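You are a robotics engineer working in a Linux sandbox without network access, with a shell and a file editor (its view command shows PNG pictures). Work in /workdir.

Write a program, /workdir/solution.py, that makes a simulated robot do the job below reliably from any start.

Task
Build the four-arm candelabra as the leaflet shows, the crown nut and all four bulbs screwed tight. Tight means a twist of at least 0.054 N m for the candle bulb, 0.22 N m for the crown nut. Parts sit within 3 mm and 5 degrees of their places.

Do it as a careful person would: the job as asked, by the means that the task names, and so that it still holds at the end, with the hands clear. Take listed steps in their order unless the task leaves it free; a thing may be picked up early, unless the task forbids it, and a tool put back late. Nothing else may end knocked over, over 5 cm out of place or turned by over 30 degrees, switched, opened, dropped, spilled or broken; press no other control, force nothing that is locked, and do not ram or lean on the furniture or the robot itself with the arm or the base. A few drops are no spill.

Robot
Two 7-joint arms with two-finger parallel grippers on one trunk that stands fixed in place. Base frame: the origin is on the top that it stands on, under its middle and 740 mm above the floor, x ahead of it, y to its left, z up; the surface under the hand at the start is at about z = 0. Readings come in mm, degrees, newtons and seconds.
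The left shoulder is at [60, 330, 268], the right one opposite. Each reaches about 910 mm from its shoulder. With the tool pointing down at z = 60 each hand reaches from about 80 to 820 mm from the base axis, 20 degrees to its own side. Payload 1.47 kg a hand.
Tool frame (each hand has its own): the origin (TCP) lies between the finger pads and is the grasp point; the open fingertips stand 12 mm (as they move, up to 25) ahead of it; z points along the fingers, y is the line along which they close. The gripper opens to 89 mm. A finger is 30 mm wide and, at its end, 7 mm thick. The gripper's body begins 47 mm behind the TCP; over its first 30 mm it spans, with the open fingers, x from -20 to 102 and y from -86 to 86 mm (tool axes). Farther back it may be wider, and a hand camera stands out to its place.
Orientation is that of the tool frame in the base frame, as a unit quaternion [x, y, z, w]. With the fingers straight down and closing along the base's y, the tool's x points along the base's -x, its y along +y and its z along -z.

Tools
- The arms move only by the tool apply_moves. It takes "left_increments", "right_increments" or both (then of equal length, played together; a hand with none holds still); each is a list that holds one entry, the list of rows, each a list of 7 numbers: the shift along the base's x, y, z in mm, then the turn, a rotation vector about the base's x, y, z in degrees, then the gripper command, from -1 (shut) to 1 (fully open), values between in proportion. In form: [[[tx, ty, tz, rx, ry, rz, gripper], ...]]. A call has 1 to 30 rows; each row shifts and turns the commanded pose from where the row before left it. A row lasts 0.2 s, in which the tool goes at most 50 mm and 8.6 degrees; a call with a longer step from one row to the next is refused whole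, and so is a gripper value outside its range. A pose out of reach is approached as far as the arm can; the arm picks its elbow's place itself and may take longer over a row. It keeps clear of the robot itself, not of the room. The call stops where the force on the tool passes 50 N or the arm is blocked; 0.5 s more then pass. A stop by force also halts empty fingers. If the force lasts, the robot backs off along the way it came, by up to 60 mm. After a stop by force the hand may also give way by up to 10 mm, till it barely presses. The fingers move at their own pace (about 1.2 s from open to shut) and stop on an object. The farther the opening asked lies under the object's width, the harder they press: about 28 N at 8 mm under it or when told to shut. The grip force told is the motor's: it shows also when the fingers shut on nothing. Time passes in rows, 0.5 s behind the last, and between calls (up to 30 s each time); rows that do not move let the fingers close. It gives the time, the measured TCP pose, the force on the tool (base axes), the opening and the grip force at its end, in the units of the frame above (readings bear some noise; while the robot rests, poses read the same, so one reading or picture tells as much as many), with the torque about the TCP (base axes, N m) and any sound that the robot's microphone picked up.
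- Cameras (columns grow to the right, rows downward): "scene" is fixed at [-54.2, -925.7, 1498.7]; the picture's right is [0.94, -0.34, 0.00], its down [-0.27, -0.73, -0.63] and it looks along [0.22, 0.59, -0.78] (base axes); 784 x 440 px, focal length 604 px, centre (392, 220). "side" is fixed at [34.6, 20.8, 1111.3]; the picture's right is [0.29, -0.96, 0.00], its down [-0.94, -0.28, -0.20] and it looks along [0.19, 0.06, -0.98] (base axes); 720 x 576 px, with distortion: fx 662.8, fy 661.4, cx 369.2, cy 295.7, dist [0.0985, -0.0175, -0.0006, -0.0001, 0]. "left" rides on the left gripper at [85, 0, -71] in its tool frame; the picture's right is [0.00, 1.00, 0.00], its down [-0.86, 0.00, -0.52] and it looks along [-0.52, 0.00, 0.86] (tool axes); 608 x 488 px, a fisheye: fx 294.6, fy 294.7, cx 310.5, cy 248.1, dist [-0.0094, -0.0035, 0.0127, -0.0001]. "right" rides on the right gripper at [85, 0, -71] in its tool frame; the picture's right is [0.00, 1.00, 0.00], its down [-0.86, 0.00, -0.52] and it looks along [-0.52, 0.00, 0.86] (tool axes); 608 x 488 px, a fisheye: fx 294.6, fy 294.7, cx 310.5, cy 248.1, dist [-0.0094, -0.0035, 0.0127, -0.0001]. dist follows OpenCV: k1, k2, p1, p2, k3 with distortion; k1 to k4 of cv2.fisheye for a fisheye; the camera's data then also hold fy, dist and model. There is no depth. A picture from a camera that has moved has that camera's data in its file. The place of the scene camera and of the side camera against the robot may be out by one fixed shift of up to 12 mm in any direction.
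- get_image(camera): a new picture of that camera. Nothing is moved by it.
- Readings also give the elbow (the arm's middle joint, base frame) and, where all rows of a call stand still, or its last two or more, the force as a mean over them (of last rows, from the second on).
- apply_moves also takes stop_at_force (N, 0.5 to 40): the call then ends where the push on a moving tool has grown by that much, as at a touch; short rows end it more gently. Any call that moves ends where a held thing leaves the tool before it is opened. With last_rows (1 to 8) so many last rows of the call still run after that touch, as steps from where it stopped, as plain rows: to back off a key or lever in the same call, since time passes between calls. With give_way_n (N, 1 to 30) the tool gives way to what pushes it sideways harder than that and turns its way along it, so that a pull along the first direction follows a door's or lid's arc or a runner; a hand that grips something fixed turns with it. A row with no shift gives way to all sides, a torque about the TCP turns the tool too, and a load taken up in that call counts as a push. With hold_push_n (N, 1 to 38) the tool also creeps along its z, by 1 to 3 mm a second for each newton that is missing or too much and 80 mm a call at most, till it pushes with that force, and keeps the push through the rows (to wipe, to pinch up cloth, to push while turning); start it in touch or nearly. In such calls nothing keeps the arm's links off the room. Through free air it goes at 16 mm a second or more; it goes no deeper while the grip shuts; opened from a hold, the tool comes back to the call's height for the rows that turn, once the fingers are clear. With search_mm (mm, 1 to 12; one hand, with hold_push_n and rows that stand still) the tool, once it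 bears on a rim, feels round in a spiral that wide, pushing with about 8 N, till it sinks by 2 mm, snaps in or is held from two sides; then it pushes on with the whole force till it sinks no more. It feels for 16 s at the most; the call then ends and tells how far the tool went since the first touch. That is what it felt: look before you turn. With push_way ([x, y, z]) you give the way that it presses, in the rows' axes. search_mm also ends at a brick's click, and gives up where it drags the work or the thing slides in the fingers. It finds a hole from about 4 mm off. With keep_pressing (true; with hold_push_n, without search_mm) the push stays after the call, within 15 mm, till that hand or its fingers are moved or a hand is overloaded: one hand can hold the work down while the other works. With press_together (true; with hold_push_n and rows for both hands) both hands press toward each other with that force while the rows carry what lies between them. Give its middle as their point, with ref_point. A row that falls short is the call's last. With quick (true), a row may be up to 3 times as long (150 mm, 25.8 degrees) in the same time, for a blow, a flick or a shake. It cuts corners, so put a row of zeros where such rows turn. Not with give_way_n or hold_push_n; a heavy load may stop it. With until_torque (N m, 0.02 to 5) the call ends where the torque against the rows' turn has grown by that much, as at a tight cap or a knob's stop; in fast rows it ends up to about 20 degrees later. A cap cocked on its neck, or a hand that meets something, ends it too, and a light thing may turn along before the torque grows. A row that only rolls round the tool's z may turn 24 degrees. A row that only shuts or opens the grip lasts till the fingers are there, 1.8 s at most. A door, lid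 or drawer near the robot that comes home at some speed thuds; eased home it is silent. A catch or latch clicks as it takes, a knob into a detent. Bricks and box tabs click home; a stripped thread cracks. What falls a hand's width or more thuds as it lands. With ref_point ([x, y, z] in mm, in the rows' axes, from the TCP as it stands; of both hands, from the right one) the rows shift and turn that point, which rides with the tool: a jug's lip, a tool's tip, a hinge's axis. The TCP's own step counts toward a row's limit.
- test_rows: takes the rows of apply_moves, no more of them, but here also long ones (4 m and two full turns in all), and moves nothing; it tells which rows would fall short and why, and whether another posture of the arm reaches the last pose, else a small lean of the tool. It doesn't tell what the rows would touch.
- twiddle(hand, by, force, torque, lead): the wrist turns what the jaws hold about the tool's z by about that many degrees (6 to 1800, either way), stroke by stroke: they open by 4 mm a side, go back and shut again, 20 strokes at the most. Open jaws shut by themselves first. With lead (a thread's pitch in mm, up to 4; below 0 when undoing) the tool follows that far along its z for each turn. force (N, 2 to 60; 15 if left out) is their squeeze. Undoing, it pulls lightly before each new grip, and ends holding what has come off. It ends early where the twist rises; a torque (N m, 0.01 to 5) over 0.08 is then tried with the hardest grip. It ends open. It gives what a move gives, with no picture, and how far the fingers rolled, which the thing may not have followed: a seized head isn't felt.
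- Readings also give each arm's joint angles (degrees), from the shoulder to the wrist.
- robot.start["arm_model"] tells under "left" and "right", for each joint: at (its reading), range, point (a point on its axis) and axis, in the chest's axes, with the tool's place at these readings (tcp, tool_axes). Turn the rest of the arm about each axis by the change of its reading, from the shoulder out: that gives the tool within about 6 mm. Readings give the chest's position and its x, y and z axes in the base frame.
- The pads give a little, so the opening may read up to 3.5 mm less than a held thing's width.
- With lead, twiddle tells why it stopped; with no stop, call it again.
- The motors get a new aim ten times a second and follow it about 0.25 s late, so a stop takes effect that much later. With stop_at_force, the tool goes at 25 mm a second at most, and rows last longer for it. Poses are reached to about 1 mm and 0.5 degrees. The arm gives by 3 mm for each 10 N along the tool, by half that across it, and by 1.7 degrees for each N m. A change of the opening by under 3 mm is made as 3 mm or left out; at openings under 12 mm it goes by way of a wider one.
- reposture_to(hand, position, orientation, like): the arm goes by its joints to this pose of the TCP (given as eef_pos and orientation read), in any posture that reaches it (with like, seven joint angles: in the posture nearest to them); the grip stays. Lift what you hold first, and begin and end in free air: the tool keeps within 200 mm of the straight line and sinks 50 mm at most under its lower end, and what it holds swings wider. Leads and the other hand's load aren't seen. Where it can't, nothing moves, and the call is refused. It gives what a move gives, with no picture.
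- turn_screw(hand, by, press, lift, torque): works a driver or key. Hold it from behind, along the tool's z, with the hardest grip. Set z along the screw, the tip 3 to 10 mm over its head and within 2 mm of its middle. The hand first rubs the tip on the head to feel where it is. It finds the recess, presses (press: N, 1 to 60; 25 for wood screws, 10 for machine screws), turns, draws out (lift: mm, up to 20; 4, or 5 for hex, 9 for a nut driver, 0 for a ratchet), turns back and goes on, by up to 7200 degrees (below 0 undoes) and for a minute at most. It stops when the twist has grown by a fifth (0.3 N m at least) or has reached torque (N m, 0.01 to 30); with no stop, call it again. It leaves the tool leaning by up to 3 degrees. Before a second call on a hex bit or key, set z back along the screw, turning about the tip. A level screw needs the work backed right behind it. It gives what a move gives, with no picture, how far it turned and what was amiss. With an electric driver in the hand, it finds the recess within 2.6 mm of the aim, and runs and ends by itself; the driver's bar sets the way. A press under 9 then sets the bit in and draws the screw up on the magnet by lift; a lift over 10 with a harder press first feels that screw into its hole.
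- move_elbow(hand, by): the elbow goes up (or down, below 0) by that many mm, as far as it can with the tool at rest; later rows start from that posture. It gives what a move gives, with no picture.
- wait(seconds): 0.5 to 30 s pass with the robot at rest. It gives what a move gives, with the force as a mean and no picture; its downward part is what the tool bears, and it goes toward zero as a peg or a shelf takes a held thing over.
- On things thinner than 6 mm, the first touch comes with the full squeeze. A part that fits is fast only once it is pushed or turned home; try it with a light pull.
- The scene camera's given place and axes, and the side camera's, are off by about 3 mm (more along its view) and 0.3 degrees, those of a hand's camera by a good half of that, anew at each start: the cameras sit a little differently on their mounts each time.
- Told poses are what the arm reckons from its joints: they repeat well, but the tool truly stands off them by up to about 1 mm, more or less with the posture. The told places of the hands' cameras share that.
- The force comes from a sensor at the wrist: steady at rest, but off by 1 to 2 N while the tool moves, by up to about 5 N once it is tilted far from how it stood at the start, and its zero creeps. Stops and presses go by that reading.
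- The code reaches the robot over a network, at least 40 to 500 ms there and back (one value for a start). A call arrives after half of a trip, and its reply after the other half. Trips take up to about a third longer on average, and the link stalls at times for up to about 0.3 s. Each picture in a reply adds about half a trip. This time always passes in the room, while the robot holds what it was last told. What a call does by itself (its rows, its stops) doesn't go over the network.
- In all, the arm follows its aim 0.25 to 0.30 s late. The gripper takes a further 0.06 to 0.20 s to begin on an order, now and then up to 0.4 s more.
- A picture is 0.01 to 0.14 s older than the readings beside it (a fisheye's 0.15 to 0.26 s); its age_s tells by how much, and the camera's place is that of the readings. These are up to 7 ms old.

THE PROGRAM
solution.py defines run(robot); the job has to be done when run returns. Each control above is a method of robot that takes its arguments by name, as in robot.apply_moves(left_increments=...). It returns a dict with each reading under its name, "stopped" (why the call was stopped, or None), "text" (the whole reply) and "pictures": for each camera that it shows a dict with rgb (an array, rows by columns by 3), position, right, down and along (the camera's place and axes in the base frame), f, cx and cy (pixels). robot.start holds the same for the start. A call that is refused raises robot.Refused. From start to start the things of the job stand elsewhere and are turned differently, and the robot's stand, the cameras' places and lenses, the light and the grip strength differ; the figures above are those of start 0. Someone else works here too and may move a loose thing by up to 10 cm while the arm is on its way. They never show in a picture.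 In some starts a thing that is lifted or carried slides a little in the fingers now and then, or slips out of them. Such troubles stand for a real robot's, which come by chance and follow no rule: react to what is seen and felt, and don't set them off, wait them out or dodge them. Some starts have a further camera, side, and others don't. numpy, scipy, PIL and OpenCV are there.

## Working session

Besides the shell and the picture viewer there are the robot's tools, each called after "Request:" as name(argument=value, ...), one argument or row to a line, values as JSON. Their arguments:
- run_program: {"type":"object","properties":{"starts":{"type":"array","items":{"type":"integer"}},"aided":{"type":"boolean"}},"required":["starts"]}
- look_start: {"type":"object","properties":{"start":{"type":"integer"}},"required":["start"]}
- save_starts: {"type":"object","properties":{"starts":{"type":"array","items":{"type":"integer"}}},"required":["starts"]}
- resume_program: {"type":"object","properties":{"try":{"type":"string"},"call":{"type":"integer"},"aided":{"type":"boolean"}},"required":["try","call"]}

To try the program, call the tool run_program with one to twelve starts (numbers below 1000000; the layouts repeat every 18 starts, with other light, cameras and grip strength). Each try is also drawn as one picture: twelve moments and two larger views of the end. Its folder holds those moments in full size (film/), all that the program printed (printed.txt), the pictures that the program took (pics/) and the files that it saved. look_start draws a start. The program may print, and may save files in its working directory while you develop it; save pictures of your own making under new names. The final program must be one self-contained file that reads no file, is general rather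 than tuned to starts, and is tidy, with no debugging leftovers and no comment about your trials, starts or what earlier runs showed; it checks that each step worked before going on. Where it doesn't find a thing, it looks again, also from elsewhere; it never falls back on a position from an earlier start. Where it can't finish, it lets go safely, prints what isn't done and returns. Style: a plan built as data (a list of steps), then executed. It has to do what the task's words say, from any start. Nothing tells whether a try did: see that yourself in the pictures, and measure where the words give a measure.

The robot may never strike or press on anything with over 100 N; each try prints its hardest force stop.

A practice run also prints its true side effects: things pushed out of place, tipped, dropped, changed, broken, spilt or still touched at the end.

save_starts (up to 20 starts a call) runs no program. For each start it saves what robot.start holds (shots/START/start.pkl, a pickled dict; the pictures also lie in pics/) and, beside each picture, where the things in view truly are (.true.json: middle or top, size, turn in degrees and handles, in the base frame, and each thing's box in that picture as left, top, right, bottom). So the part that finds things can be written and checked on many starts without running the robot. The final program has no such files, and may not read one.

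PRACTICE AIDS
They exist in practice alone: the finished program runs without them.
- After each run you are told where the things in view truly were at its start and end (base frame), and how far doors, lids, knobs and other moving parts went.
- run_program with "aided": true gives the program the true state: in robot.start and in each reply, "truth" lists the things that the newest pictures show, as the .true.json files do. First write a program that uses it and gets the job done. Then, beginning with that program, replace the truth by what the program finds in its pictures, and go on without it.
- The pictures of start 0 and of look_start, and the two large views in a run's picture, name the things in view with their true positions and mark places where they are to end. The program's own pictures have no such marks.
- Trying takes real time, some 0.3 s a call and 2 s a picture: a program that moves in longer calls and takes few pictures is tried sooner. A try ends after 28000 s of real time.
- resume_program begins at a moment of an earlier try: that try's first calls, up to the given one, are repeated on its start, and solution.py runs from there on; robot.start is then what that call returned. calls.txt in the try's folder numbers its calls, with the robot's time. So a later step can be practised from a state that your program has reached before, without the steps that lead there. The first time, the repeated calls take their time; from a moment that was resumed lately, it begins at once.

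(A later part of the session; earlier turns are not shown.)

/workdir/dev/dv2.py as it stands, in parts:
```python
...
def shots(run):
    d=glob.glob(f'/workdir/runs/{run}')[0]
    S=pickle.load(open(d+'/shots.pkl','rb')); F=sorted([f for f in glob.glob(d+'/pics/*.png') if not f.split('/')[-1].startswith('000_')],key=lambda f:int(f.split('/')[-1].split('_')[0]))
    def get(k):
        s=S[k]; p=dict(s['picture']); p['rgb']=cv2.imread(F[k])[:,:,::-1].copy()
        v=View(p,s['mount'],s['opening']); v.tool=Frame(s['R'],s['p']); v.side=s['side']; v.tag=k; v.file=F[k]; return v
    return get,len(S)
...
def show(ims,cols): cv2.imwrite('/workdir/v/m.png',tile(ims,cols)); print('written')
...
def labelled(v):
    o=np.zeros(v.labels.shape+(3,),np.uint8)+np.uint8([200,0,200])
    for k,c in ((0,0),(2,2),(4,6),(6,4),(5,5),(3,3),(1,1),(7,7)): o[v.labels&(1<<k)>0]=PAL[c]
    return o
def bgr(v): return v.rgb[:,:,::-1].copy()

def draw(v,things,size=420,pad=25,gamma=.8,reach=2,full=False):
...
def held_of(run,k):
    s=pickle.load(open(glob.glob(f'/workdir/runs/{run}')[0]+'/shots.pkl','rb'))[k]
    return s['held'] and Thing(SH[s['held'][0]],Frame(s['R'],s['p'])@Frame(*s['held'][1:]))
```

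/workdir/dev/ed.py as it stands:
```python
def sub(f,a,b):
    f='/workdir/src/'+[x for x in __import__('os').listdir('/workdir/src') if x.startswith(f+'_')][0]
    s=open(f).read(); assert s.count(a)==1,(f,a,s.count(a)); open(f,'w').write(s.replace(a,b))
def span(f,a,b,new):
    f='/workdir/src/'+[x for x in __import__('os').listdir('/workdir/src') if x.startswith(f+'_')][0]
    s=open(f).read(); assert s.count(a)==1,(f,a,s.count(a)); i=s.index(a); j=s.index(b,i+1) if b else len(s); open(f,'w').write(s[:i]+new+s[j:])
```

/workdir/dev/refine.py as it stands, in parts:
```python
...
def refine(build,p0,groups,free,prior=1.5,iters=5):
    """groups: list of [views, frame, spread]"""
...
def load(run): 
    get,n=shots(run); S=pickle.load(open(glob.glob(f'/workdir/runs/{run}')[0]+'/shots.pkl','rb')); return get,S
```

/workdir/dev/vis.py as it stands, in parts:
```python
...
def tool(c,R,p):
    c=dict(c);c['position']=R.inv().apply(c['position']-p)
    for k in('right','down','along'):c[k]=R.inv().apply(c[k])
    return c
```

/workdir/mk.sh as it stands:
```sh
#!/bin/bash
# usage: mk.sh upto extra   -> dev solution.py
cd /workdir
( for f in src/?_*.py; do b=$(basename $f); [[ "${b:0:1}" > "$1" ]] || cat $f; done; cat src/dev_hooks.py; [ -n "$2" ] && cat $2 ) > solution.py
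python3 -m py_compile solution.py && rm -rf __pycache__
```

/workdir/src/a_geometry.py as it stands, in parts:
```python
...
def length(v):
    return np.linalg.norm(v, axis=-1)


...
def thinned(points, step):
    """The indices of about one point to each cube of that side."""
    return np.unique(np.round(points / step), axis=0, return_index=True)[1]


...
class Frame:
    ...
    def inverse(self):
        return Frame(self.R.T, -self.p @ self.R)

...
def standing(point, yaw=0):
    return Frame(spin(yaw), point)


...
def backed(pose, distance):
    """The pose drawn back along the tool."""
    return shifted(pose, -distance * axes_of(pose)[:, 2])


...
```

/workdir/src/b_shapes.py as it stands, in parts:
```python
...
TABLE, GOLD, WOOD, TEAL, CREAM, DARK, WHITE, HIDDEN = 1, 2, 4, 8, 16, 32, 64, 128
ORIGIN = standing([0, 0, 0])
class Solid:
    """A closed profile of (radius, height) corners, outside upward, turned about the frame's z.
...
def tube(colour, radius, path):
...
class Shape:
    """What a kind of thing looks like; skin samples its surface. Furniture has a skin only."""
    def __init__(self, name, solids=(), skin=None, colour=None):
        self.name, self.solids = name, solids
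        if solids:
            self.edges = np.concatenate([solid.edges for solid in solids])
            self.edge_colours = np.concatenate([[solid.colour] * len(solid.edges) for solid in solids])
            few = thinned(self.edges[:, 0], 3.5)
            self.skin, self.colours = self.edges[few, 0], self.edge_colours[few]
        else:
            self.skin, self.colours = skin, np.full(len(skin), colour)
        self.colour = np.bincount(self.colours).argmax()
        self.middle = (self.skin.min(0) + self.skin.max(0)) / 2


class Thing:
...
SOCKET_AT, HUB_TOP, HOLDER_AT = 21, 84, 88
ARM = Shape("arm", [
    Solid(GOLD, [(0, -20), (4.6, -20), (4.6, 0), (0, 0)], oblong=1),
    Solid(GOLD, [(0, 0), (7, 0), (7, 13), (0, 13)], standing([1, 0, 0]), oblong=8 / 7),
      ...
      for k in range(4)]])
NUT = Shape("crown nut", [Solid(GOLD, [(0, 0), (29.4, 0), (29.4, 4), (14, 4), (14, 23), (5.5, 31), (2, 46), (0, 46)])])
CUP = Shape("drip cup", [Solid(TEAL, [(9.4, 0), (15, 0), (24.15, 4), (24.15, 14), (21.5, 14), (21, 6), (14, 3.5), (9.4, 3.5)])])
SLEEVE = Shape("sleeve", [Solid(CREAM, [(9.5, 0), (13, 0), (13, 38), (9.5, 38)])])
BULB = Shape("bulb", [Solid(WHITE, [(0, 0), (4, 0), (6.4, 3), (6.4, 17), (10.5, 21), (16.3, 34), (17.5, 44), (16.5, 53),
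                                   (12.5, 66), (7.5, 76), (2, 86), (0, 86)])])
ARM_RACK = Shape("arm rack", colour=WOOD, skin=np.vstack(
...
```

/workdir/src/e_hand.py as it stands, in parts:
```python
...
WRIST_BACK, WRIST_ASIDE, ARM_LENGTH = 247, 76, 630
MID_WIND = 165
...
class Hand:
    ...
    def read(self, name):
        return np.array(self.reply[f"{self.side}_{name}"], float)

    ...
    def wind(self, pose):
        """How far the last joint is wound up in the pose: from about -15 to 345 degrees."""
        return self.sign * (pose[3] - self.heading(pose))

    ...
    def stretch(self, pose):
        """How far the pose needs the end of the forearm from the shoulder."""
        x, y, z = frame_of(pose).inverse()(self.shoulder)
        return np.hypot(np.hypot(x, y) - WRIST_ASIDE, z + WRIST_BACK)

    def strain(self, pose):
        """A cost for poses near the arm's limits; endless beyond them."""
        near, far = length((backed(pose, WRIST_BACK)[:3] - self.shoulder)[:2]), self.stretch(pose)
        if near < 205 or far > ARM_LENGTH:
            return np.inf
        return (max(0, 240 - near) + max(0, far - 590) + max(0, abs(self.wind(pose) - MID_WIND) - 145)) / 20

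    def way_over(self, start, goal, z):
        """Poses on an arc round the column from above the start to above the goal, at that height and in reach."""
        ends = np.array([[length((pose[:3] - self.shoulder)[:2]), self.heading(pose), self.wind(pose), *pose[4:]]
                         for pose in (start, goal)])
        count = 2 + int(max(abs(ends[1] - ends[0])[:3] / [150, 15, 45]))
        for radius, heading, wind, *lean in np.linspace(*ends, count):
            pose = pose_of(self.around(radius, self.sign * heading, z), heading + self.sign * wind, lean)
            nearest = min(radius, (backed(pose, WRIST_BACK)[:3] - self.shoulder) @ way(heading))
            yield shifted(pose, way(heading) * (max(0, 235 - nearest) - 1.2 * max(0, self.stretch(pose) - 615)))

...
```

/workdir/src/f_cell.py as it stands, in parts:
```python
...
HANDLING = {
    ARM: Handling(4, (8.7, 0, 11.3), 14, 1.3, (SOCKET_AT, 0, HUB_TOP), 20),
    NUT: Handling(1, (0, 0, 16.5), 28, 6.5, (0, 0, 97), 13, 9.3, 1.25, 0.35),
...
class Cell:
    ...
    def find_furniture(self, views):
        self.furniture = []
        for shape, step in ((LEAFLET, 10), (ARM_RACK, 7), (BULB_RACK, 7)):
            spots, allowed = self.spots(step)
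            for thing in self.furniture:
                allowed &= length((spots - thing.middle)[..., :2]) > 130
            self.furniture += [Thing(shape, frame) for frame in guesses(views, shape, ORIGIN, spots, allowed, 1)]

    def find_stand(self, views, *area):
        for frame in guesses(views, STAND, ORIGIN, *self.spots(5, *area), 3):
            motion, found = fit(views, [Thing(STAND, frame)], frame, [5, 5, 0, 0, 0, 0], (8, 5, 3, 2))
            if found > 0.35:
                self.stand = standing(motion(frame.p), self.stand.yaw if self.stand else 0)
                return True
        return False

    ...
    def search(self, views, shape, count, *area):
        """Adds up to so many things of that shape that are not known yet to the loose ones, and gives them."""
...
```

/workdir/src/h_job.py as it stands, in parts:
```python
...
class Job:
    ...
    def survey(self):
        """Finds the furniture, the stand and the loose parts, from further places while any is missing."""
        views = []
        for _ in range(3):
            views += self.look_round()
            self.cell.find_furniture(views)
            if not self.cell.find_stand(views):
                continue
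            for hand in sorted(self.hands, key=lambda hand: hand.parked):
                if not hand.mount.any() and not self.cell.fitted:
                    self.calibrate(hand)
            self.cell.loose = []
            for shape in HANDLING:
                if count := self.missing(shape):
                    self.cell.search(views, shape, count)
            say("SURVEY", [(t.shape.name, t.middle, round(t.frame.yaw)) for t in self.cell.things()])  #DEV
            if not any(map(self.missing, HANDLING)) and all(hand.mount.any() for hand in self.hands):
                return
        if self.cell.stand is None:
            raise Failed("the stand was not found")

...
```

```bash
cd /workdir && grep -v "^   \. \|# pic" runs/020_start1/log.txt | cut -c1-200 | head -72; cat > dev/u8.py <<'E'
from dv2 import *
run=sys.argv[1]
get,n=shots(run); ims=[]; L=[]
for k in map(int,sys.argv[2:]):
    v=get(k); th=held_of(run,k)
    ims.append(draw(v,[th],480,25) if th else cv2.resize(bgr(v),(480,480)))
    L.append(cv2.resize(np.vstack([labelled(v)]),(480,385)))
show(ims+[np.vstack([l,np.zeros((95,480,3),np.uint8)]) for l in L],len(ims))
E
python3 dev/u8.py 020_start1 53 54 56 60
```

```text
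STEP find the stand and the parts 0
CALIBRATED right 5 0.78 [-0.6 -1.8 -0.3 -0.1 -0.3 -0. ] [333.4 -13.1  -0.5] -30.83
CALIBRATED left 5 0.78 [ 0.8 -1.5 -3.9 -0.2 -0.   0. ] [333.4 -13.5  -1. ] -31.14
SURVEY [('leaflet', array([590. ,   0. , 134.7]), 0), ('arm rack', array([396., 304.,  23.]), -15), ('bulb rack', array([ 424., -291.,   14.]), 171), ('stand', array([333.4, -13.5,  54. ]), -31), ('ar
STEP set in arm 1 0
TAKE arm left [364.2 217.6  56. ] [401.3 206.7  61.8 163.5   0.2   1.2] 4.82
   MEASURE 0.65 [410.7 203.7  36. ] [ -2.9   0.9 163.2]
   MEASURE 0.7 [410.7 203.9  36. ] [ -3.    1.3 163.4]
   GAUGE 24 arm 0.69 [-0.5 -0.2  0. ] 0.75 [ 1.5 -0.1 -1.8] [0.  0.4 0. ]
SET arm 2 [308.2   1.5 108.9 148.9   0.5   0.5] 2.3
   GAUGE 25 arm 0.69 [-0.2  0.2 -0. ] 0.74 [ 1.5  0.2 -1. ] [-0.  0. -0.]
   TRACK 0.89 [ 0.  -0.1  0. ] -0.03
   SIGHT 0.84 [-0.1 -0.   0. ]
   GAUGE 26 arm 0.7 [-0.  0.  0.] 0.71 [ 0.8 -0.  -0.6] [ 0.  0. -0.]
   SIGHT 0.81 [-0.2 -0.   0. ]
   TOUCH [-0.4 -0.9 21.3]
   PRESSED [-0.9  0.4 11.3]
   SEARCHED [-1.1  0.5  0.7]
   STAYED arm 0.62 [-1.1 -0.  -0.6]
STEP set in arm 2 0
TAKE arm left [381.4 275.   55.7] [418.5 264.1  61.8 163.5   0.1   1.5] 5.04
   MEASURE 0.67 [427.6 261.7  36. ] [ -3.2   1.  163.3]
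   MEASURE 0.72 [427.2 261.8  36. ] [ -2.9   0.8 163.5]
   GAUGE 30 arm 0.68 [ 0.3 -0.1 -0. ] 0.71 [ 1.4 -0.1 -1. ] [-0.1  0.1 -0. ]
SET arm 0 [358.5 -28.6 109.4 -31.1  -0.1   0.8] 2.29
   GAUGE 31 arm 0.58 [-0.  -0.1 -0. ] 0.55 [ 0.6 -0.1 -0.5] [-0.1 -0.2  0. ]
   TRACK 0.86 [-0.5 -0.   0. ] 0.02
   SIGHT 0.82 [-0. -0.  0.]
   GAUGE 32 arm 0.61 [-0.7 -0.   0. ] 0.69 [ 0.6 -0.1 -0.3] [-0.  -0.3  0. ]
   SIGHT 0.79 [ 0.1 -0.1  0. ]
   TOUCH [ 0.3 -0.  21.4]
   PRESSED [ 0.4 -0.1 21.5]
   SEARCHED [ 1.4 -1.   0.6]
   STAYED arm 0.67 [ 1.4 -0.5 -0.8]
STEP set in arm 3 0
TAKE arm left [398.7 332.4  55.8] [435.7 321.3  61.8 163.3  -0.3   1.5] 5.56
   MEASURE 0.66 [444.7 319.3  36. ] [ -3.1   0.9 163.3]
   MEASURE 0.74 [444.3 319.   36. ] [ -3.2   0.5 163.1]
   GAUGE 36 arm 0.67 [-0.1  0.1  0. ] 0.66 [ 1.6  0.  -1.1] [-0.  -0.1 -0. ]
SET arm 1 [348.5  12.2 108.6  58.7   0.7   0.3] 2.87
   GAUGE 37 arm 0.64 [ 0.   0.2 -0. ] 0.67 [ 0.6  0.1 -0.2] [-0.1 -0.4  0. ]
   TRACK 0.79 [ 0.1 -0.1  0. ] 0.26
   SIGHT 0.75 [0.  0.1 0. ]
   GAUGE 38 arm 0.63 [0.  0.1 0. ] 0.65 [ 0.7  0.1 -0.4] [-0.1 -0.2  0. ]
   SIGHT 0.76 [0.1 0.1 0. ]
   TOUCH [ 0.2  0.1 15.4]
   PRESSED [0.  0.1 1.1]
   STAYED arm 0.59 [ 1.   0.5 -0.8]
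STEP set in arm 4 0
TAKE arm left [416.  389.7  55.4] [453.  378.6  61.7 163.3  -0.8   1.9] 5.68
   MEASURE 0.72 [461.8 376.2  36. ] [ -3.2   0.9 163.2]
   MEASURE 0.72 [461.5 376.4  36. ] [ -3.1   0.6 163.2]
   GAUGE 42 arm 0.68 [ 0.1 -0.1  0. ] 0.68 [ 1.6 -0.1 -1.4] [-0.   0.2 -0. ]
SET arm 3 [317.6 -39.4 109.3 239.2  -0.8  -0. ] 2.8
   GAUGE 43 arm 0.58 [0.1 0.1 0. ] 0.61 [ 1.2  0.1 -1.1] [-0.1  0.1 -0. ]
   TRACK 0.76 [-0.1  0.   0. ] -0.02
   SIGHT 0.67 [-0.3  0.2  0. ]
   GAUGE 44 arm 0.71 [-0.   0.1  0. ] 0.72 [ 0.7  0.1 -0.7] [-0.1 -0.1 -0. ]
   SIGHT 0.69 [ 0.1 -0.3  0. ]
   TOUCH [ 0.2 -0.4 15.7]
   PRESSED [ 0.2 -0.2  0.9]
   STAYED arm 0.72 [-0.7 -1.5 -1.1]
STEP set on the crown nut 0
TAKE crown nut left [ 110.2 -100.5   23. ] [ 110.2 -100.5   30.6   -8.3    0.     0. ] 1.2
   MEASURE 0.75 [ 110.8 -100.1    0. ] [ 0.   0.  -7.1]
   MEASURE 0.73 [ 110.8 -100.4    0. ] [ 0.   0.  -7.4]
   GAUGE 48 crown nut 0.69 [-0.5 -0.1 -0. ] 0.68 [-1.4 -0.1  1.3] [-0.   1.4  0. ]
SET crown nut 0 [333.4 -12.8 126.5 239.1  -0.7   0.3] 1.06
   GAUGE 49 crown nut 0.68 [0.1 0.  0. ] 0.71 [-0.6  0.   0.8] [0.  0.8 0. ]
   TRACK 0.8 [0.4 0.  0. ] -0.08
   SIGHT 0.78 [-0.2 -0.1  0. ]
   GAUGE 50 crown nut 0.67 [ 0. -0.  0.] 0.74 [-0.5 -0.   0.5] [-0.   0.2  0. ]
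written
```

View /workdir/v/m.png

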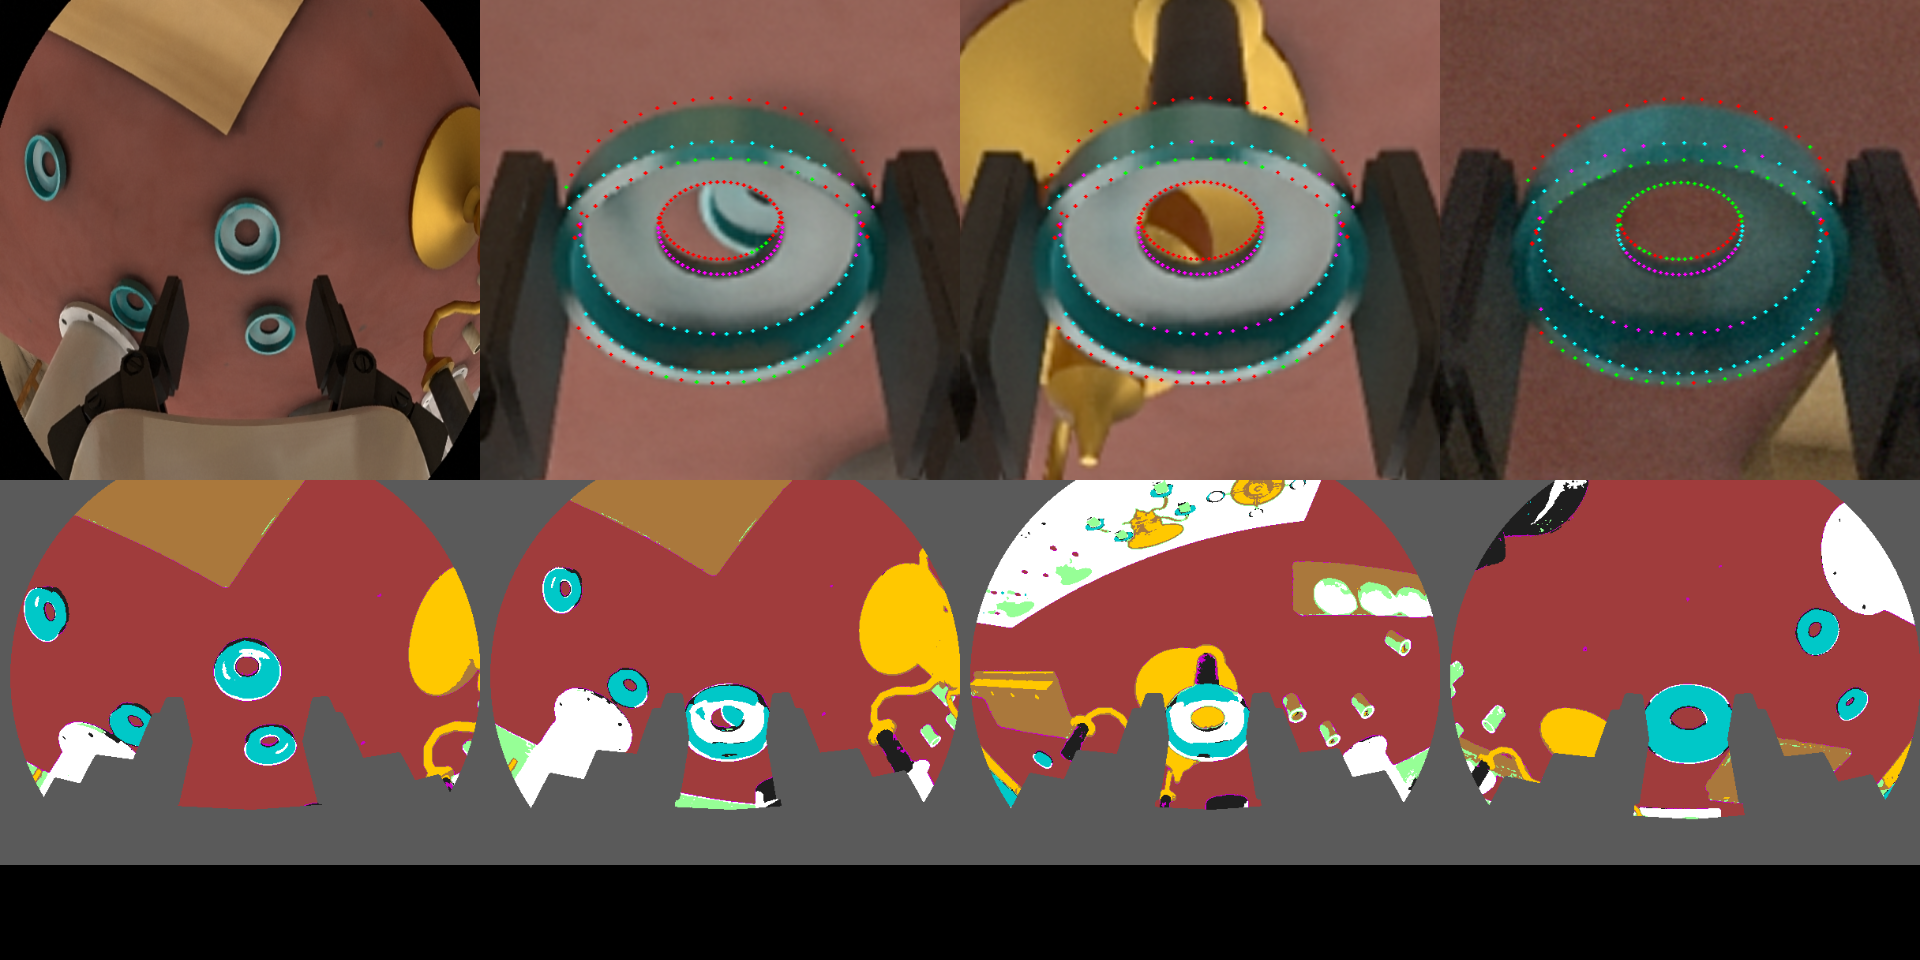

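```bash
cd /workdir/dev && python3 - <<'E'
from ed import *
span('b','            self.edge_colours = np.concatenate','        else:','''            colours = np.concatenate([[solid.colour] * len(solid.edges) for solid in solids])
            self.edge_colours = np.where(colours == TEAL, TEAL | WHITE, colours)  # enamel glints
            few = thinned(self.edges[:, 0], 3.5)
            self.skin, self.colours = self.edges[few, 0], colours[few]
''')
span('b','    Solid(GOLD, [(0, -20), (4.6','STAND = ','''    Solid(GOLD, [(0, -20.7), (4.7, -20.7), (4.7, 0), (0, 0)], oblong=1),
    Solid(GOLD, [(0, 0), (6.8, 0), (6.8, 13.3), (0, 13.3)], standing([1.2, 0, 0]), oblong=1.15),
    *tube(GOLD, 3.6, [(9, 8.3), (27, 8.7), (41, 2), (51.2, -10.2), (67.8, -16.8), (81.3, -10.7), (88, 0.5), (88, 8)]),
    Solid(GOLD, [(0, 8), (4.5, 8), (13.9, 16.1), (13.9, 20.2), (0, 20.2)], standing([HOLDER_AT, 0, 0])),
    Solid(DARK, [(6.9, 20.2), (8.9, 20.2), (8.9, 62.1), (6.9, 62.1)], standing([HOLDER_AT, 0, 0]))])
''')
sub('f','HUB_TOP), 20)','HUB_TOP), 21)')
E
cat > r2.py <<'E'
from refine import *
import re
def groups_of(run,name):
    get,S=load(run); lines=open(glob.glob(f'/workdir/runs/{run}')[0]+'/log.txt').read().split('\n'); G=[]; k=None; cur=[]
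    for l in lines:
        if l.startswith('TAKE'): cur=[]; mine=name in l
        if '# pic' in l: k=int(l.split()[-1])
        if 'MEASURE' in l and mine:
            cur.append(k); P=[float(x) for x in re.search(r'\[(.*?)\]',l)[1].split()]
            if len(cur)==2:
                G.append([[get(j) for j in cur],standing(P),[2,2,0,0,0,0]])
                ks=[j for j in range(k+1,min(k+4,len(S))) if S[j]['held']]
                if not ks: continue
                V=[get(j) for j in ks]; fr=V[0].tool.inverse()@held_of(run,ks[0]).frame
                for v in V: v.tool=ORIGIN
                G.append([V,fr,[1,1,0,.5,.5,0]])
    return G
M={'cup':(lambda p:Shape('c',[Solid(TEAL,[(p[0],0),(15,0),(p[1],p[2]),(p[3],p[4]),(p[5],p[4]),(p[6],p[7]),(14,p[8]),(p[0],p[8])])]),[9.4,24,5,24.15,14,21.5,21,6,3.5]),
 'nut':(lambda p:Shape('n',[Solid(GOLD,[(0,0),(p[0],0),(p[0],p[1]),(p[2],p[1]),(p[2],p[3]),(p[4],p[5]),(p[6],p[7]),(0,p[7])])]),[29.4,4,14,23,5.5,31,2,46]),
 'sleeve':(lambda p:Shape('s',[Solid(CREAM,[(p[0],0),(p[1],0),(p[1],p[2]),(p[0],p[2])])]),[9.5,13,38]),
 'bulb':(lambda p:Shape('b',[Solid(WHITE,[(0,0),(4,0),(6.4,3),(6.4,17),(p[0],21),(p[1],34),(p[2],44),(p[3],53),(p[4],66),(p[5],76),(p[6],p[7]),(0,p[7])])]),[10.5,16.3,17.5,16.5,12.5,7.5,2,86])}
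if __name__=='__main__':
    name=sys.argv[1]; G=sum([groups_of(r,name) for r in sys.argv[2:]],[]); print(len(G))
    b,p0=M[name]; p=refine(b,np.array(p0,float),G,np.ones(len(p0)),iters=4)
    sh=b(p); show([draw(g[0][-1],[Thing(sh,g[1])],400,15) for g in G[:8]],4)
E
python3 r2.py nut 019_start0 020_start1; cp ../v/m.png ../v/nut.png; python3 r2.py cup 020_start1
```

```text
4
0 0.724 [29.1  3.9 13.9 23.5  5.7 31.5  2.  46.1]
1 0.759 [29.   4.  13.8 23.6  5.7 31.9  2.  46.1]
2 0.761 [29.   4.  13.8 23.7  5.6 32.2  2.  46.1]
3 0.762 [29.   4.  13.8 23.6  5.5 32.5  2.  46.1]
sigma [0.1  0.31 0.12 0.27 0.24 0.57 0.05 0.17]
written
8
0 0.785 [ 9.6 23.9  4.6 24.2 14.  21.5 20.8  5.7  3.7]
1 0.789 [ 9.7 23.9  4.6 24.2 14.  21.5 20.7  5.8  3.8]
2 0.798 [ 9.7 23.9  4.6 24.2 14.  21.5 20.6  5.8  3.8]
3 0.797 [ 9.7 23.9  4.6 24.1 14.  21.4 20.6  5.9  3.8]
sigma [0.04 0.14 0.33 0.06 0.14 0.07 0.12 0.26 0.18]
written
```

View /workdir/v/m.png

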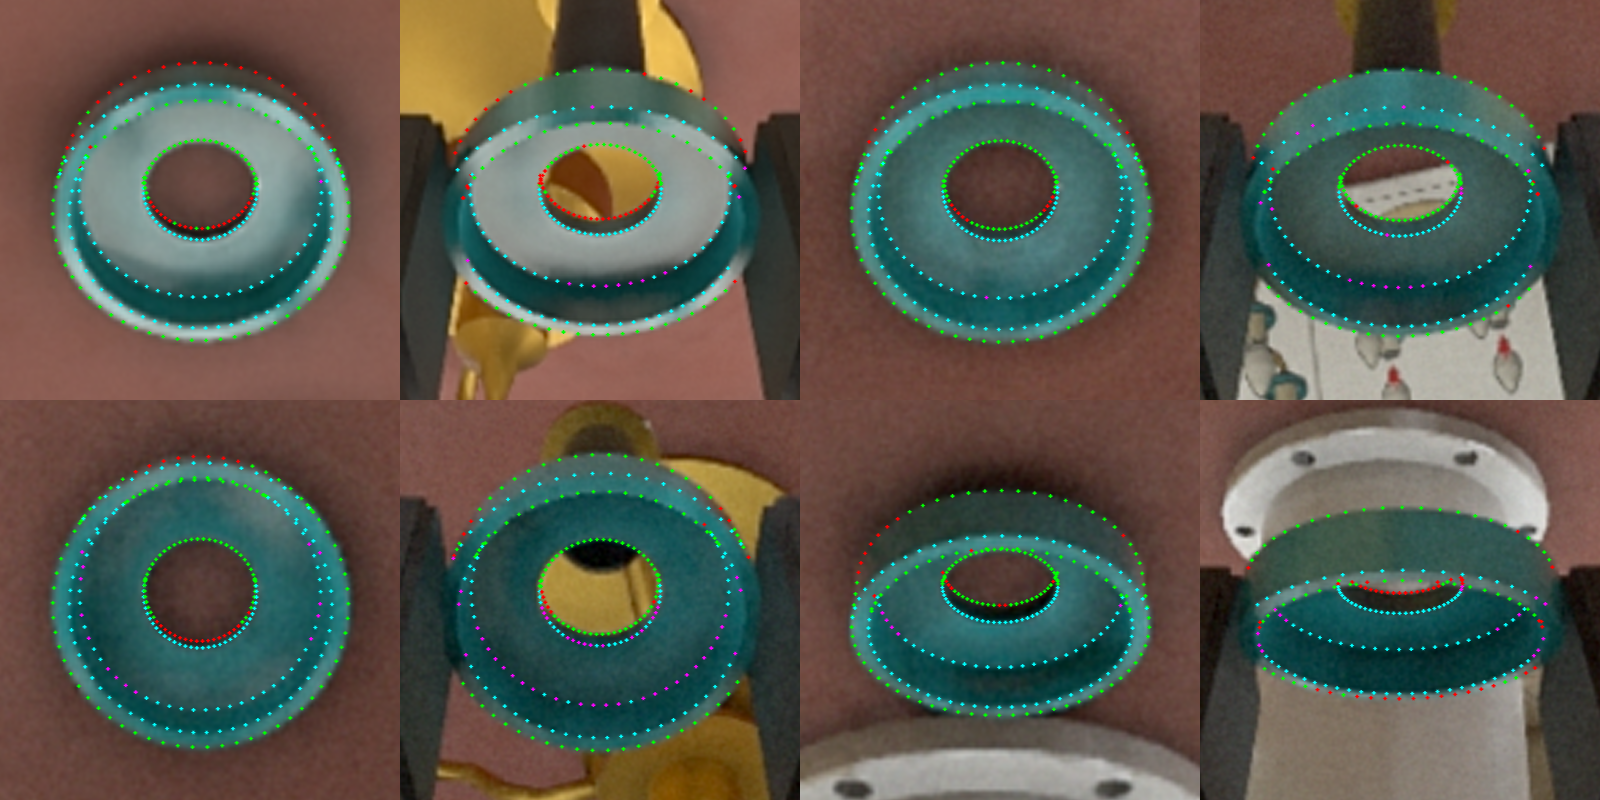

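```bash
cd /workdir/dev && python3 - <<'E'
from ed import *
span('b','NUT = Shape(','SLEEVE = ','''NUT = Shape("crown nut", [
    Solid(GOLD, [(0, 0), (29, 0), (29, 4), (13.8, 4), (13.8, 23.6), (5.5, 32.3), (2, 46), (0, 46)])])
CUP = Shape("drip cup", [
    Solid(TEAL, [(9.7, 0), (15, 0), (23.9, 4.6), (24.1, 14), (21.4, 14), (20.6, 5.9), (14, 3.8), (9.7, 3.8)])])
''')
span('e','        near, far = length((backed','    def way_over','''        wrist, far = backed(pose, WRIST_BACK), self.stretch(pose)
        near = length(wrist[:2] - self.shoulder[:2])
        rival = min(length(point[:2] - self.shoulder[:2] * [1, -1]) for point in (pose, wrist))
        if near < 205 or far > ARM_LENGTH or rival < 215:
            return np.inf
        return (max(0, 240 - near) + max(0, far - 590) + max(0, 290 - rival)
                + max(0, abs(self.wind(pose) - MID_WIND) - 145)) / 20

''')
sub('e','"""A cost for poses near the arm\'s limits; endless beyond them."""','"""A cost for poses near the arm\'s limits or near the other arm\'s column; endless beyond them."""')
sub('h','''            self.cell.find_furniture(views)
            if not self.cell.find_stand(views):
                continue
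''','''            if not views or not self.cell.find_stand(views):
                continue
            self.cell.find_furniture(views)
''')
E
cd .. && ./mk.sh z && (python3 dev/p1.py 1 2 3 4 5 6 7 8 9 10 11 12 13 14 15 16 17 > /tmp/p1.log 2>&1 &)
```

```text
(no output)
```

Request:
run_program(
  starts=[1,2],
)

```text
start 1: the program ran to its end; ended at 1641 s after 535 calls; force stops 0; side effects: none; picture: runs/021_start1/film.png
truly, at the start (base frame, mm): candelabra stand middle [334.0, -14.0, 55.0], turned -31.0 degrees; candelabra arm middle [417.0, 390.0, 54.0], turned 163.0 degrees; enamel drip cup middle [150.0, 274.0, 7.0], turned -103.0 degrees; candle sleeve middle [281.0, -159.0, 19.0], turned -70.0 degrees; candelabra arm middle [399.0, 333.0, 54.0], turned 163.0 degrees; enamel drip cup middle [248.0, 369.0, 7.0], turned -80.0 degrees; candle sleeve middle [200.0, -222.0, 19.0], turned -103.0 degrees; candelabra arm middle [382.0, 275.0, 54.0], turned 163.0 degrees; enamel drip cup middle [164.0, 140.0, 7.0], turned -113.0 degrees; candle sleeve middle [242.0, -283.0, 19.0], turned -82.0 degrees; candelabra arm middle [365.0, 218.0, 54.0], turned 163.0 degrees; enamel drip cup middle [239.0, 184.0, 7.0], turned -84.0 degrees; candle sleeve middle [344.0, -341.0, 19.0], turned -72.0 degrees; candle bulb middle [441.0, -206.0, 51.0], turned 80.0 degrees; candle bulb middle [431.0, -265.0, 51.0], turned 80.0 degrees; candle bulb middle [420.0, -325.0, 51.0], turned 80.0 degrees
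truly, at the end (base frame, mm): candelabra stand middle [334.0, -14.0, 55.0], turned -31.0 degrees; candelabra arm middle [392.0, -50.0, 104.0], turned -32.0 degrees; enamel drip cup middle [275.0, -106.0, 111.0], turned -134.0 degrees; candle sleeve middle [427.0, -71.0, 127.0], turned -40.0 degrees; candelabra arm middle [276.0, 23.0, 104.0], turned 146.0 degrees; enamel drip cup middle [242.0, 46.0, 111.0], turned 110.0 degrees; candle sleeve middle [275.0, -106.0, 127.0], turned -168.0 degrees; candelabra arm middle [297.0, -72.0, 104.0], turned -123.0 degrees; enamel drip cup middle [390.0, 80.0, 111.0], turned 152.0 degrees; candle sleeve middle [243.0, 46.0, 127.0], turned -70.0 degrees; candelabra arm middle [369.0, 45.0, 104.0], turned 59.0 degrees; enamel drip cup middle [427.0, -71.0, 111.0], turned -102.0 degrees; candle sleeve middle [390.0, 80.0, 127.0], turned -120.0 degrees; candle bulb middle [390.0, 80.0, 172.0], turned 20.0 degrees; candle bulb middle [427.0, -71.0, 173.0], turned -176.0 degrees; candle bulb middle [275.0, -106.0, 172.0], turned 18.0 degrees
set on drip cup 4: the drip cup is no longer where it was
The candelabra is built.

start 2: the program ran to its end; ended at 1683 s after 584 calls; force stops 0; side effects: none; picture: runs/021_start2/film.png
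truly, at the start (base frame, mm): candelabra stand middle [313.0, 23.0, 55.0], turned -74.0 degrees; candelabra arm middle [405.0, 363.0, 54.0], turned -178.0 degrees; enamel drip cup middle [164.0, 290.0, 7.0], turned -73.0 degrees; candle sleeve middle [360.0, -142.0, 19.0], turned -84.0 degrees; candelabra arm middle [408.0, 303.0, 54.0], turned -178.0 degrees; enamel drip cup middle [127.0, 205.0, 7.0], turned -118.0 degrees; candle sleeve middle [322.0, -260.0, 19.0], turned -73.0 degrees; candelabra arm middle [410.0, 244.0, 54.0], turned -178.0 degrees; enamel drip cup middle [281.0, 253.0, 7.0], turned -81.0 degrees; candle sleeve middle [343.0, -189.0, 19.0], turned -97.0 degrees; candelabra arm middle [413.0, 184.0, 54.0], turned -178.0 degrees; enamel drip cup middle [234.0, 182.0, 7.0], turned -86.0 degrees; candle sleeve middle [304.0, -410.0, 19.0], turned -94.0 degrees; candle bulb middle [467.0, -127.0, 51.0], turned 86.0 degrees; candle bulb middle [463.0, -187.0, 51.0], turned 86.0 degrees; candle bulb middle [458.0, -247.0, 51.0], turned 86.0 degrees
truly, at the end (base frame, mm): candelabra stand middle [312.0, 24.0, 55.0], turned -75.0 degrees; candelabra arm middle [294.0, 91.0, 104.0], turned 106.0 degrees; enamel drip cup middle [338.0, -81.0, 111.0], turned -117.0 degrees; candle sleeve middle [417.0, 52.0, 127.0], turned 35.0 degrees; candelabra arm middle [328.0, -42.0, 104.0], turned -77.0 degrees; enamel drip cup middle [206.0, -3.0, 111.0], turned -132.0 degrees; candle sleeve middle [207.0, -3.0, 127.0], turned 103.0 degrees; candelabra arm middle [378.0, 42.0, 104.0], turned 14.0 degrees; enamel drip cup middle [418.0, 51.0, 111.0], turned -67.0 degrees; candle sleeve middle [282.0, 130.0, 127.0], turned -169.0 degrees; candelabra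 arm middle [246.0, 7.0, 104.0], turned -166.0 degrees; enamel drip cup middle [283.0, 129.0, 111.0], turned 61.0 degrees; candle sleeve middle [338.0, -82.0, 127.0], turned 160.0 degrees; candle bulb middle [206.0, -2.0, 172.0], turned -5.0 degrees; candle bulb middle [337.0, -82.0, 172.0], turned 25.0 degrees; candle bulb middle [417.0, 52.0, 172.0], turned -154.0 degrees
set in bulb 4: the bulb is no longer where it was
set in bulb 4: the bulb is no longer where it was
The candelabra is built.
```

```bash
cd /workdir; ls; cat /tmp/p1.log | tail -50; wc -l src/*.py
```

```text
dev
dump.py
mk.sh
pics
runs
shots
solution.py
src
start0
v
1 aL2/-180:3.3+2.2 aL2/-180:2.8+2.3 aL2/-180:2.8+2.8 aL2/-180:2.8+2.8 N1.9 dL-0:0.6+0.0 dL-0:1.3+0.0 dL-15:1.7+1.5 dL-25:4.1+2.5 sR0:0.7+1.0 sR-15:1.7+2.5 sR-15:1.7+2.5 sR-25:2.7+3.8 bR0:0.3+0.0(2.0) bR0:0.3+0.1(2.0) bR0:0.3+0.1(2.0) bR0:0.3+0.1(2.0) 88s
2 aL2/-180:3.3+2.2 aL2/-180:2.8+2.2 aL2/-180:2.8+2.8 aR2/-180:3.6+2.8 N1.9 dL-0:1.0+0.0 dL0:2.6+0.0 dL-15:3.3+1.5 dL-25:3.8+2.5 sL0:0.5+1.0 sR0:0.7+1.0 sR0:0.2+1.0 sR-15:2.3+2.6 bR0:0.3+0.0(2.0) bR0:0.3+0.1(2.0) bR0:0.4+0.1(2.0) bR0:0.4+0.1(2.0) 54s
3 aL2/-180:3.2+2.2 aL2/-180:2.7+2.2 aL2/-180:2.8+2.8 aL2/-180:3.3+3.2 N1.9 dL-0:1.0+0.0 dL-15:2.4+1.5 dL-15:2.5+1.5 dL-25:4.0+2.5 sR0:0.7+1.0 sR-15:1.7+2.5 sR-15:1.7+2.5 sR-25:3.4+4.7 bR0:0.2+0.1(2.0) bR0:0.2+0.1(2.0) bR0:0.3+0.1(2.0) bL0:1.0+0.2(2.0) 39s
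4 aL2/-180:3.2+2.2 aL2/-180:2.7+2.2 aL2/-180:2.7+2.8 aL2/-180:2.8+3.1 N1.9 dL15:1.7+1.5 dL-15:2.2+1.5 dL-25:2.9+2.5 dL-25:4.2+2.6 sR0:0.7+1.0 sR0:1.9+1.0 sR-25:2.8+3.8 sR-25:5.4+3.8 bR0:0.3+0.0(2.0) bR0:0.3+0.1(2.0) bR0:0.3+0.1(2.0) bR0:0.3+1.1(inf) 62s
5 aL2/-180:3.3+2.2 aL2/-180:2.8+2.2 aL2/-180:2.8+2.8 aL2/-180:2.8+2.8 N1.9 dL0:0.9+0.0 dL0:3.4+0.0 dL-15:2.7+1.5 dL-25:3.1+2.5 sR0:0.7+1.0 sR-0:1.1+1.0 sR-15:1.7+2.5 sR-15:1.7+2.6 bR0:0.3+0.1(2.0) bR0:0.3+0.1(2.0) bR0:0.3+0.1(2.0) bR0:0.4+0.1(2.0) 43s
6 aL2/-180:3.3+2.2 aL2/-180:2.8+2.2 aL2/-180:2.8+2.8 aL2/-180:2.8+4.1 N1.9 dL-0:0.7+0.0 dL15:1.7+1.5 dL-25:3.6+2.5 dL-25:4.7+2.5 sL0:0.4+1.0 sR0:0.7+1.0 sR0:0.7+1.0 sL-25:3.5+3.8 bL0:0.5+0.1(2.0) bR0:0.8+0.1(2.0) bR0:0.3+0.4(2.0) bR0:0.4+0.9(2.0) 30s
7 aL2/-180:3.3+2.2 aL2/-180:2.8+2.2 aL2/-180:2.8+2.8 aL2/-180:2.8+3.8 N1.9 dL0:0.2+0.0 dL0:0.3+0.0 dL15:1.7+1.5 dL-15:2.4+1.5 sL0:0.5+1.0 sR0:0.7+1.0 sR0:2.1+1.0 sR-15:2.5+2.5 bR0:0.3+0.0(2.0) bR0:0.3+0.1(2.0) bR0:0.3+0.1(2.0) bR0:0.3+0.1(2.0) 30s
8 aL2/-180:3.3+2.2 aL2/-180:2.8+2.2 aL2/-180:2.8+2.8 aL2/-180:2.8+2.8 N1.9 dL15:1.7+1.5 dL-15:1.7+1.5 dL-25:3.1+2.5 dL-25:4.0+2.5 sR0:0.7+1.0 sR0:0.2+1.0 sR-15:1.8+2.5 sR-25:4.9+4.0 bR0:0.3+0.0(2.0) bR0:0.3+0.1(2.0) bR0:0.3+0.2(2.2) bR0:0.3+0.8(2.0) 33s
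9 aL2/-180:3.3+2.2 aL2/-180:2.8+2.2 aL2/-180:2.8+2.8 aR2/-180:3.6+2.8 N1.9 dL-15:2.2+1.5 dL-15:1.9+1.5 dL-25:3.3+2.5 dL-25:3.9+2.5 sR-0:1.5+1.0 sR-0:1.9+1.0 sR15:1.7+2.5 sR-15:1.7+2.5 bR0:0.2+0.0(2.0) bR0:0.2+0.0(2.0) bR0:0.2+0.1(2.0) bR0:0.3+0.1(2.0) 43s
10 aL2/-180:3.3+2.2 aL2/-180:2.8+2.2 aL2/-180:2.8+2.8 aL2/-180:2.8+3.9 N1.9 dL-15:1.7+1.5 dL-15:2.2+1.5 dL-15:2.4+1.5 dL-25:4.3+2.5 sL0:0.4+1.0 sR0:0.7+1.0 sR0:0.2+1.0 sR-0:2.6+1.0 bR0:0.3+0.0(2.0) bR0:0.3+0.1(2.0) bR0:0.3+0.1(2.0) bL0:1.0+0.0(2.0) 33s
11 aL2/-180:3.2+2.2 aL2/-180:2.8+2.2 aL2/-180:2.8+2.8 aL2/-180:2.9+3.3 N1.9 dL-0:1.7+0.0 dL15:1.7+1.5 dL-25:2.7+2.5 dL-25:4.0+2.5 sL0:0.4+1.0 sL0:0.4+1.0 sR0:0.7+1.0 sL0:1.3+1.0 bL0:0.5+0.0(2.0) bL0:0.6+0.1(2.0) bR0:0.8+0.1(2.0) bR0:0.3+1.4(3.4) 29s
12 aL2/-180:3.3+2.2 aL2/-180:2.8+2.8 aL2/-180:2.8+2.8 aR2/-180:3.5+2.8 N1.9 dL0:1.4+0.0 dL-0:1.4+0.0 dL-15:2.9+1.5 dL-25:3.3+2.5 sR0:0.7+1.0 sR0:0.2+1.0 sR0:0.2+1.0 sR-0:0.3+1.0 bR0:0.3+0.0(2.0) bR0:0.3+0.0(2.0) bR0:0.3+0.0(2.0) bR0:0.3+0.1(2.0) 24s
13 aL2/-180:3.2+2.2 aL2/-180:2.7+2.2 aL2/-180:2.7+2.8 aL2/-180:2.7+2.8 N1.9 dL15:1.7+1.5 dL15:1.7+1.5 dL-25:3.0+2.5 dL-25:3.1+2.5 sR0:0.7+1.0 sR-0:0.3+1.0 sR0:3.3+1.0 sR-25:2.8+5.0 bR0:0.3+0.1(2.0) bR0:0.3+0.1(2.0) bR0:0.3+0.1(2.0) bL0:1.0+0.2(2.0) 26s
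14 aL2/-180:3.5+2.2 aL2/-180:3.0+2.2 aL2/-180:3.1+2.8 aL2/-180:4.5+3.8 N1.9 dL0:0.3+0.0 dL0:0.3+0.0 dL0:0.4+0.0 dL-15:3.3+1.5 sL0:0.3+1.0 sL0:0.5+1.0 sL0:2.3+1.0 sL0:5.0+1.0 bL0:0.4+0.0(2.0) bL0:0.4+0.0(2.0) bR0:0.7+0.1(2.0) bL0:3.8+0.0(2.0) 27s
15 aL2/-180:3.3+2.2 aL2/-180:2.8+2.2 aL2/-180:2.8+2.8 aL2/-180:2.8+4.3 N1.9 dL-0:1.2+0.0 dL-15:1.7+1.5 dL-15:2.1+1.5 dL-15:3.3+1.5 sL0:0.4+1.0 sL0:0.5+1.0 sR0:0.7+1.0 sR15:1.7+2.9 bR0:0.3+0.0(2.0) bR0:0.3+0.0(2.0) bL0:1.0+0.0(2.0) bL0:3.0+0.1(2.0) 29s
16 aL2/-180:3.2+2.2 aL2/-180:2.7+2.3 aL2/-180:2.8+2.8 aL2/-180:2.8+2.8 N1.9 dL-15:2.5+1.5 dL-15:2.7+1.5 dL-15:3.0+1.5 dL-25:2.8+2.5 sR0:3.3+1.0 sR15:2.1+2.5 sR15:2.0+2.5 sR-15:3.9+2.6 bR0:0.2+0.0(2.0) bR0:0.2+0.1(2.0) bR0:0.2+0.1(2.0) bR0:0.3+0.1(2.0) 59s
17 aL2/-180:3.3+2.2 aL2/-180:2.8+2.2 aL2/-180:2.8+2.8 aL2/-180:2.8+4.2 N1.9 dL0:1.6+0.0 dL-15:3.0+1.5 dL-25:3.0+2.5 dL-25:4.3+2.5 sR0:0.7+1.0 sR-0:1.4+1.0 sR-15:2.4+2.5 sR55:6.0+6.4 bR0:0.3+0.0(2.0) bR0:0.3+0.0(2.0) bR0:0.3+0.1(2.0) bR0:0.3+0.1(2.0) 41s
  168 src/a_geometry.py
  143 src/b_shapes.py
   66 src/c_view.py
  184 src/d_vision.py
   16 src/dev_hooks.py
  179 src/e_hand.py
  149 src/f_cell.py
  117 src/g_plan.py
  344 src/h_job.py
 1366 total
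```

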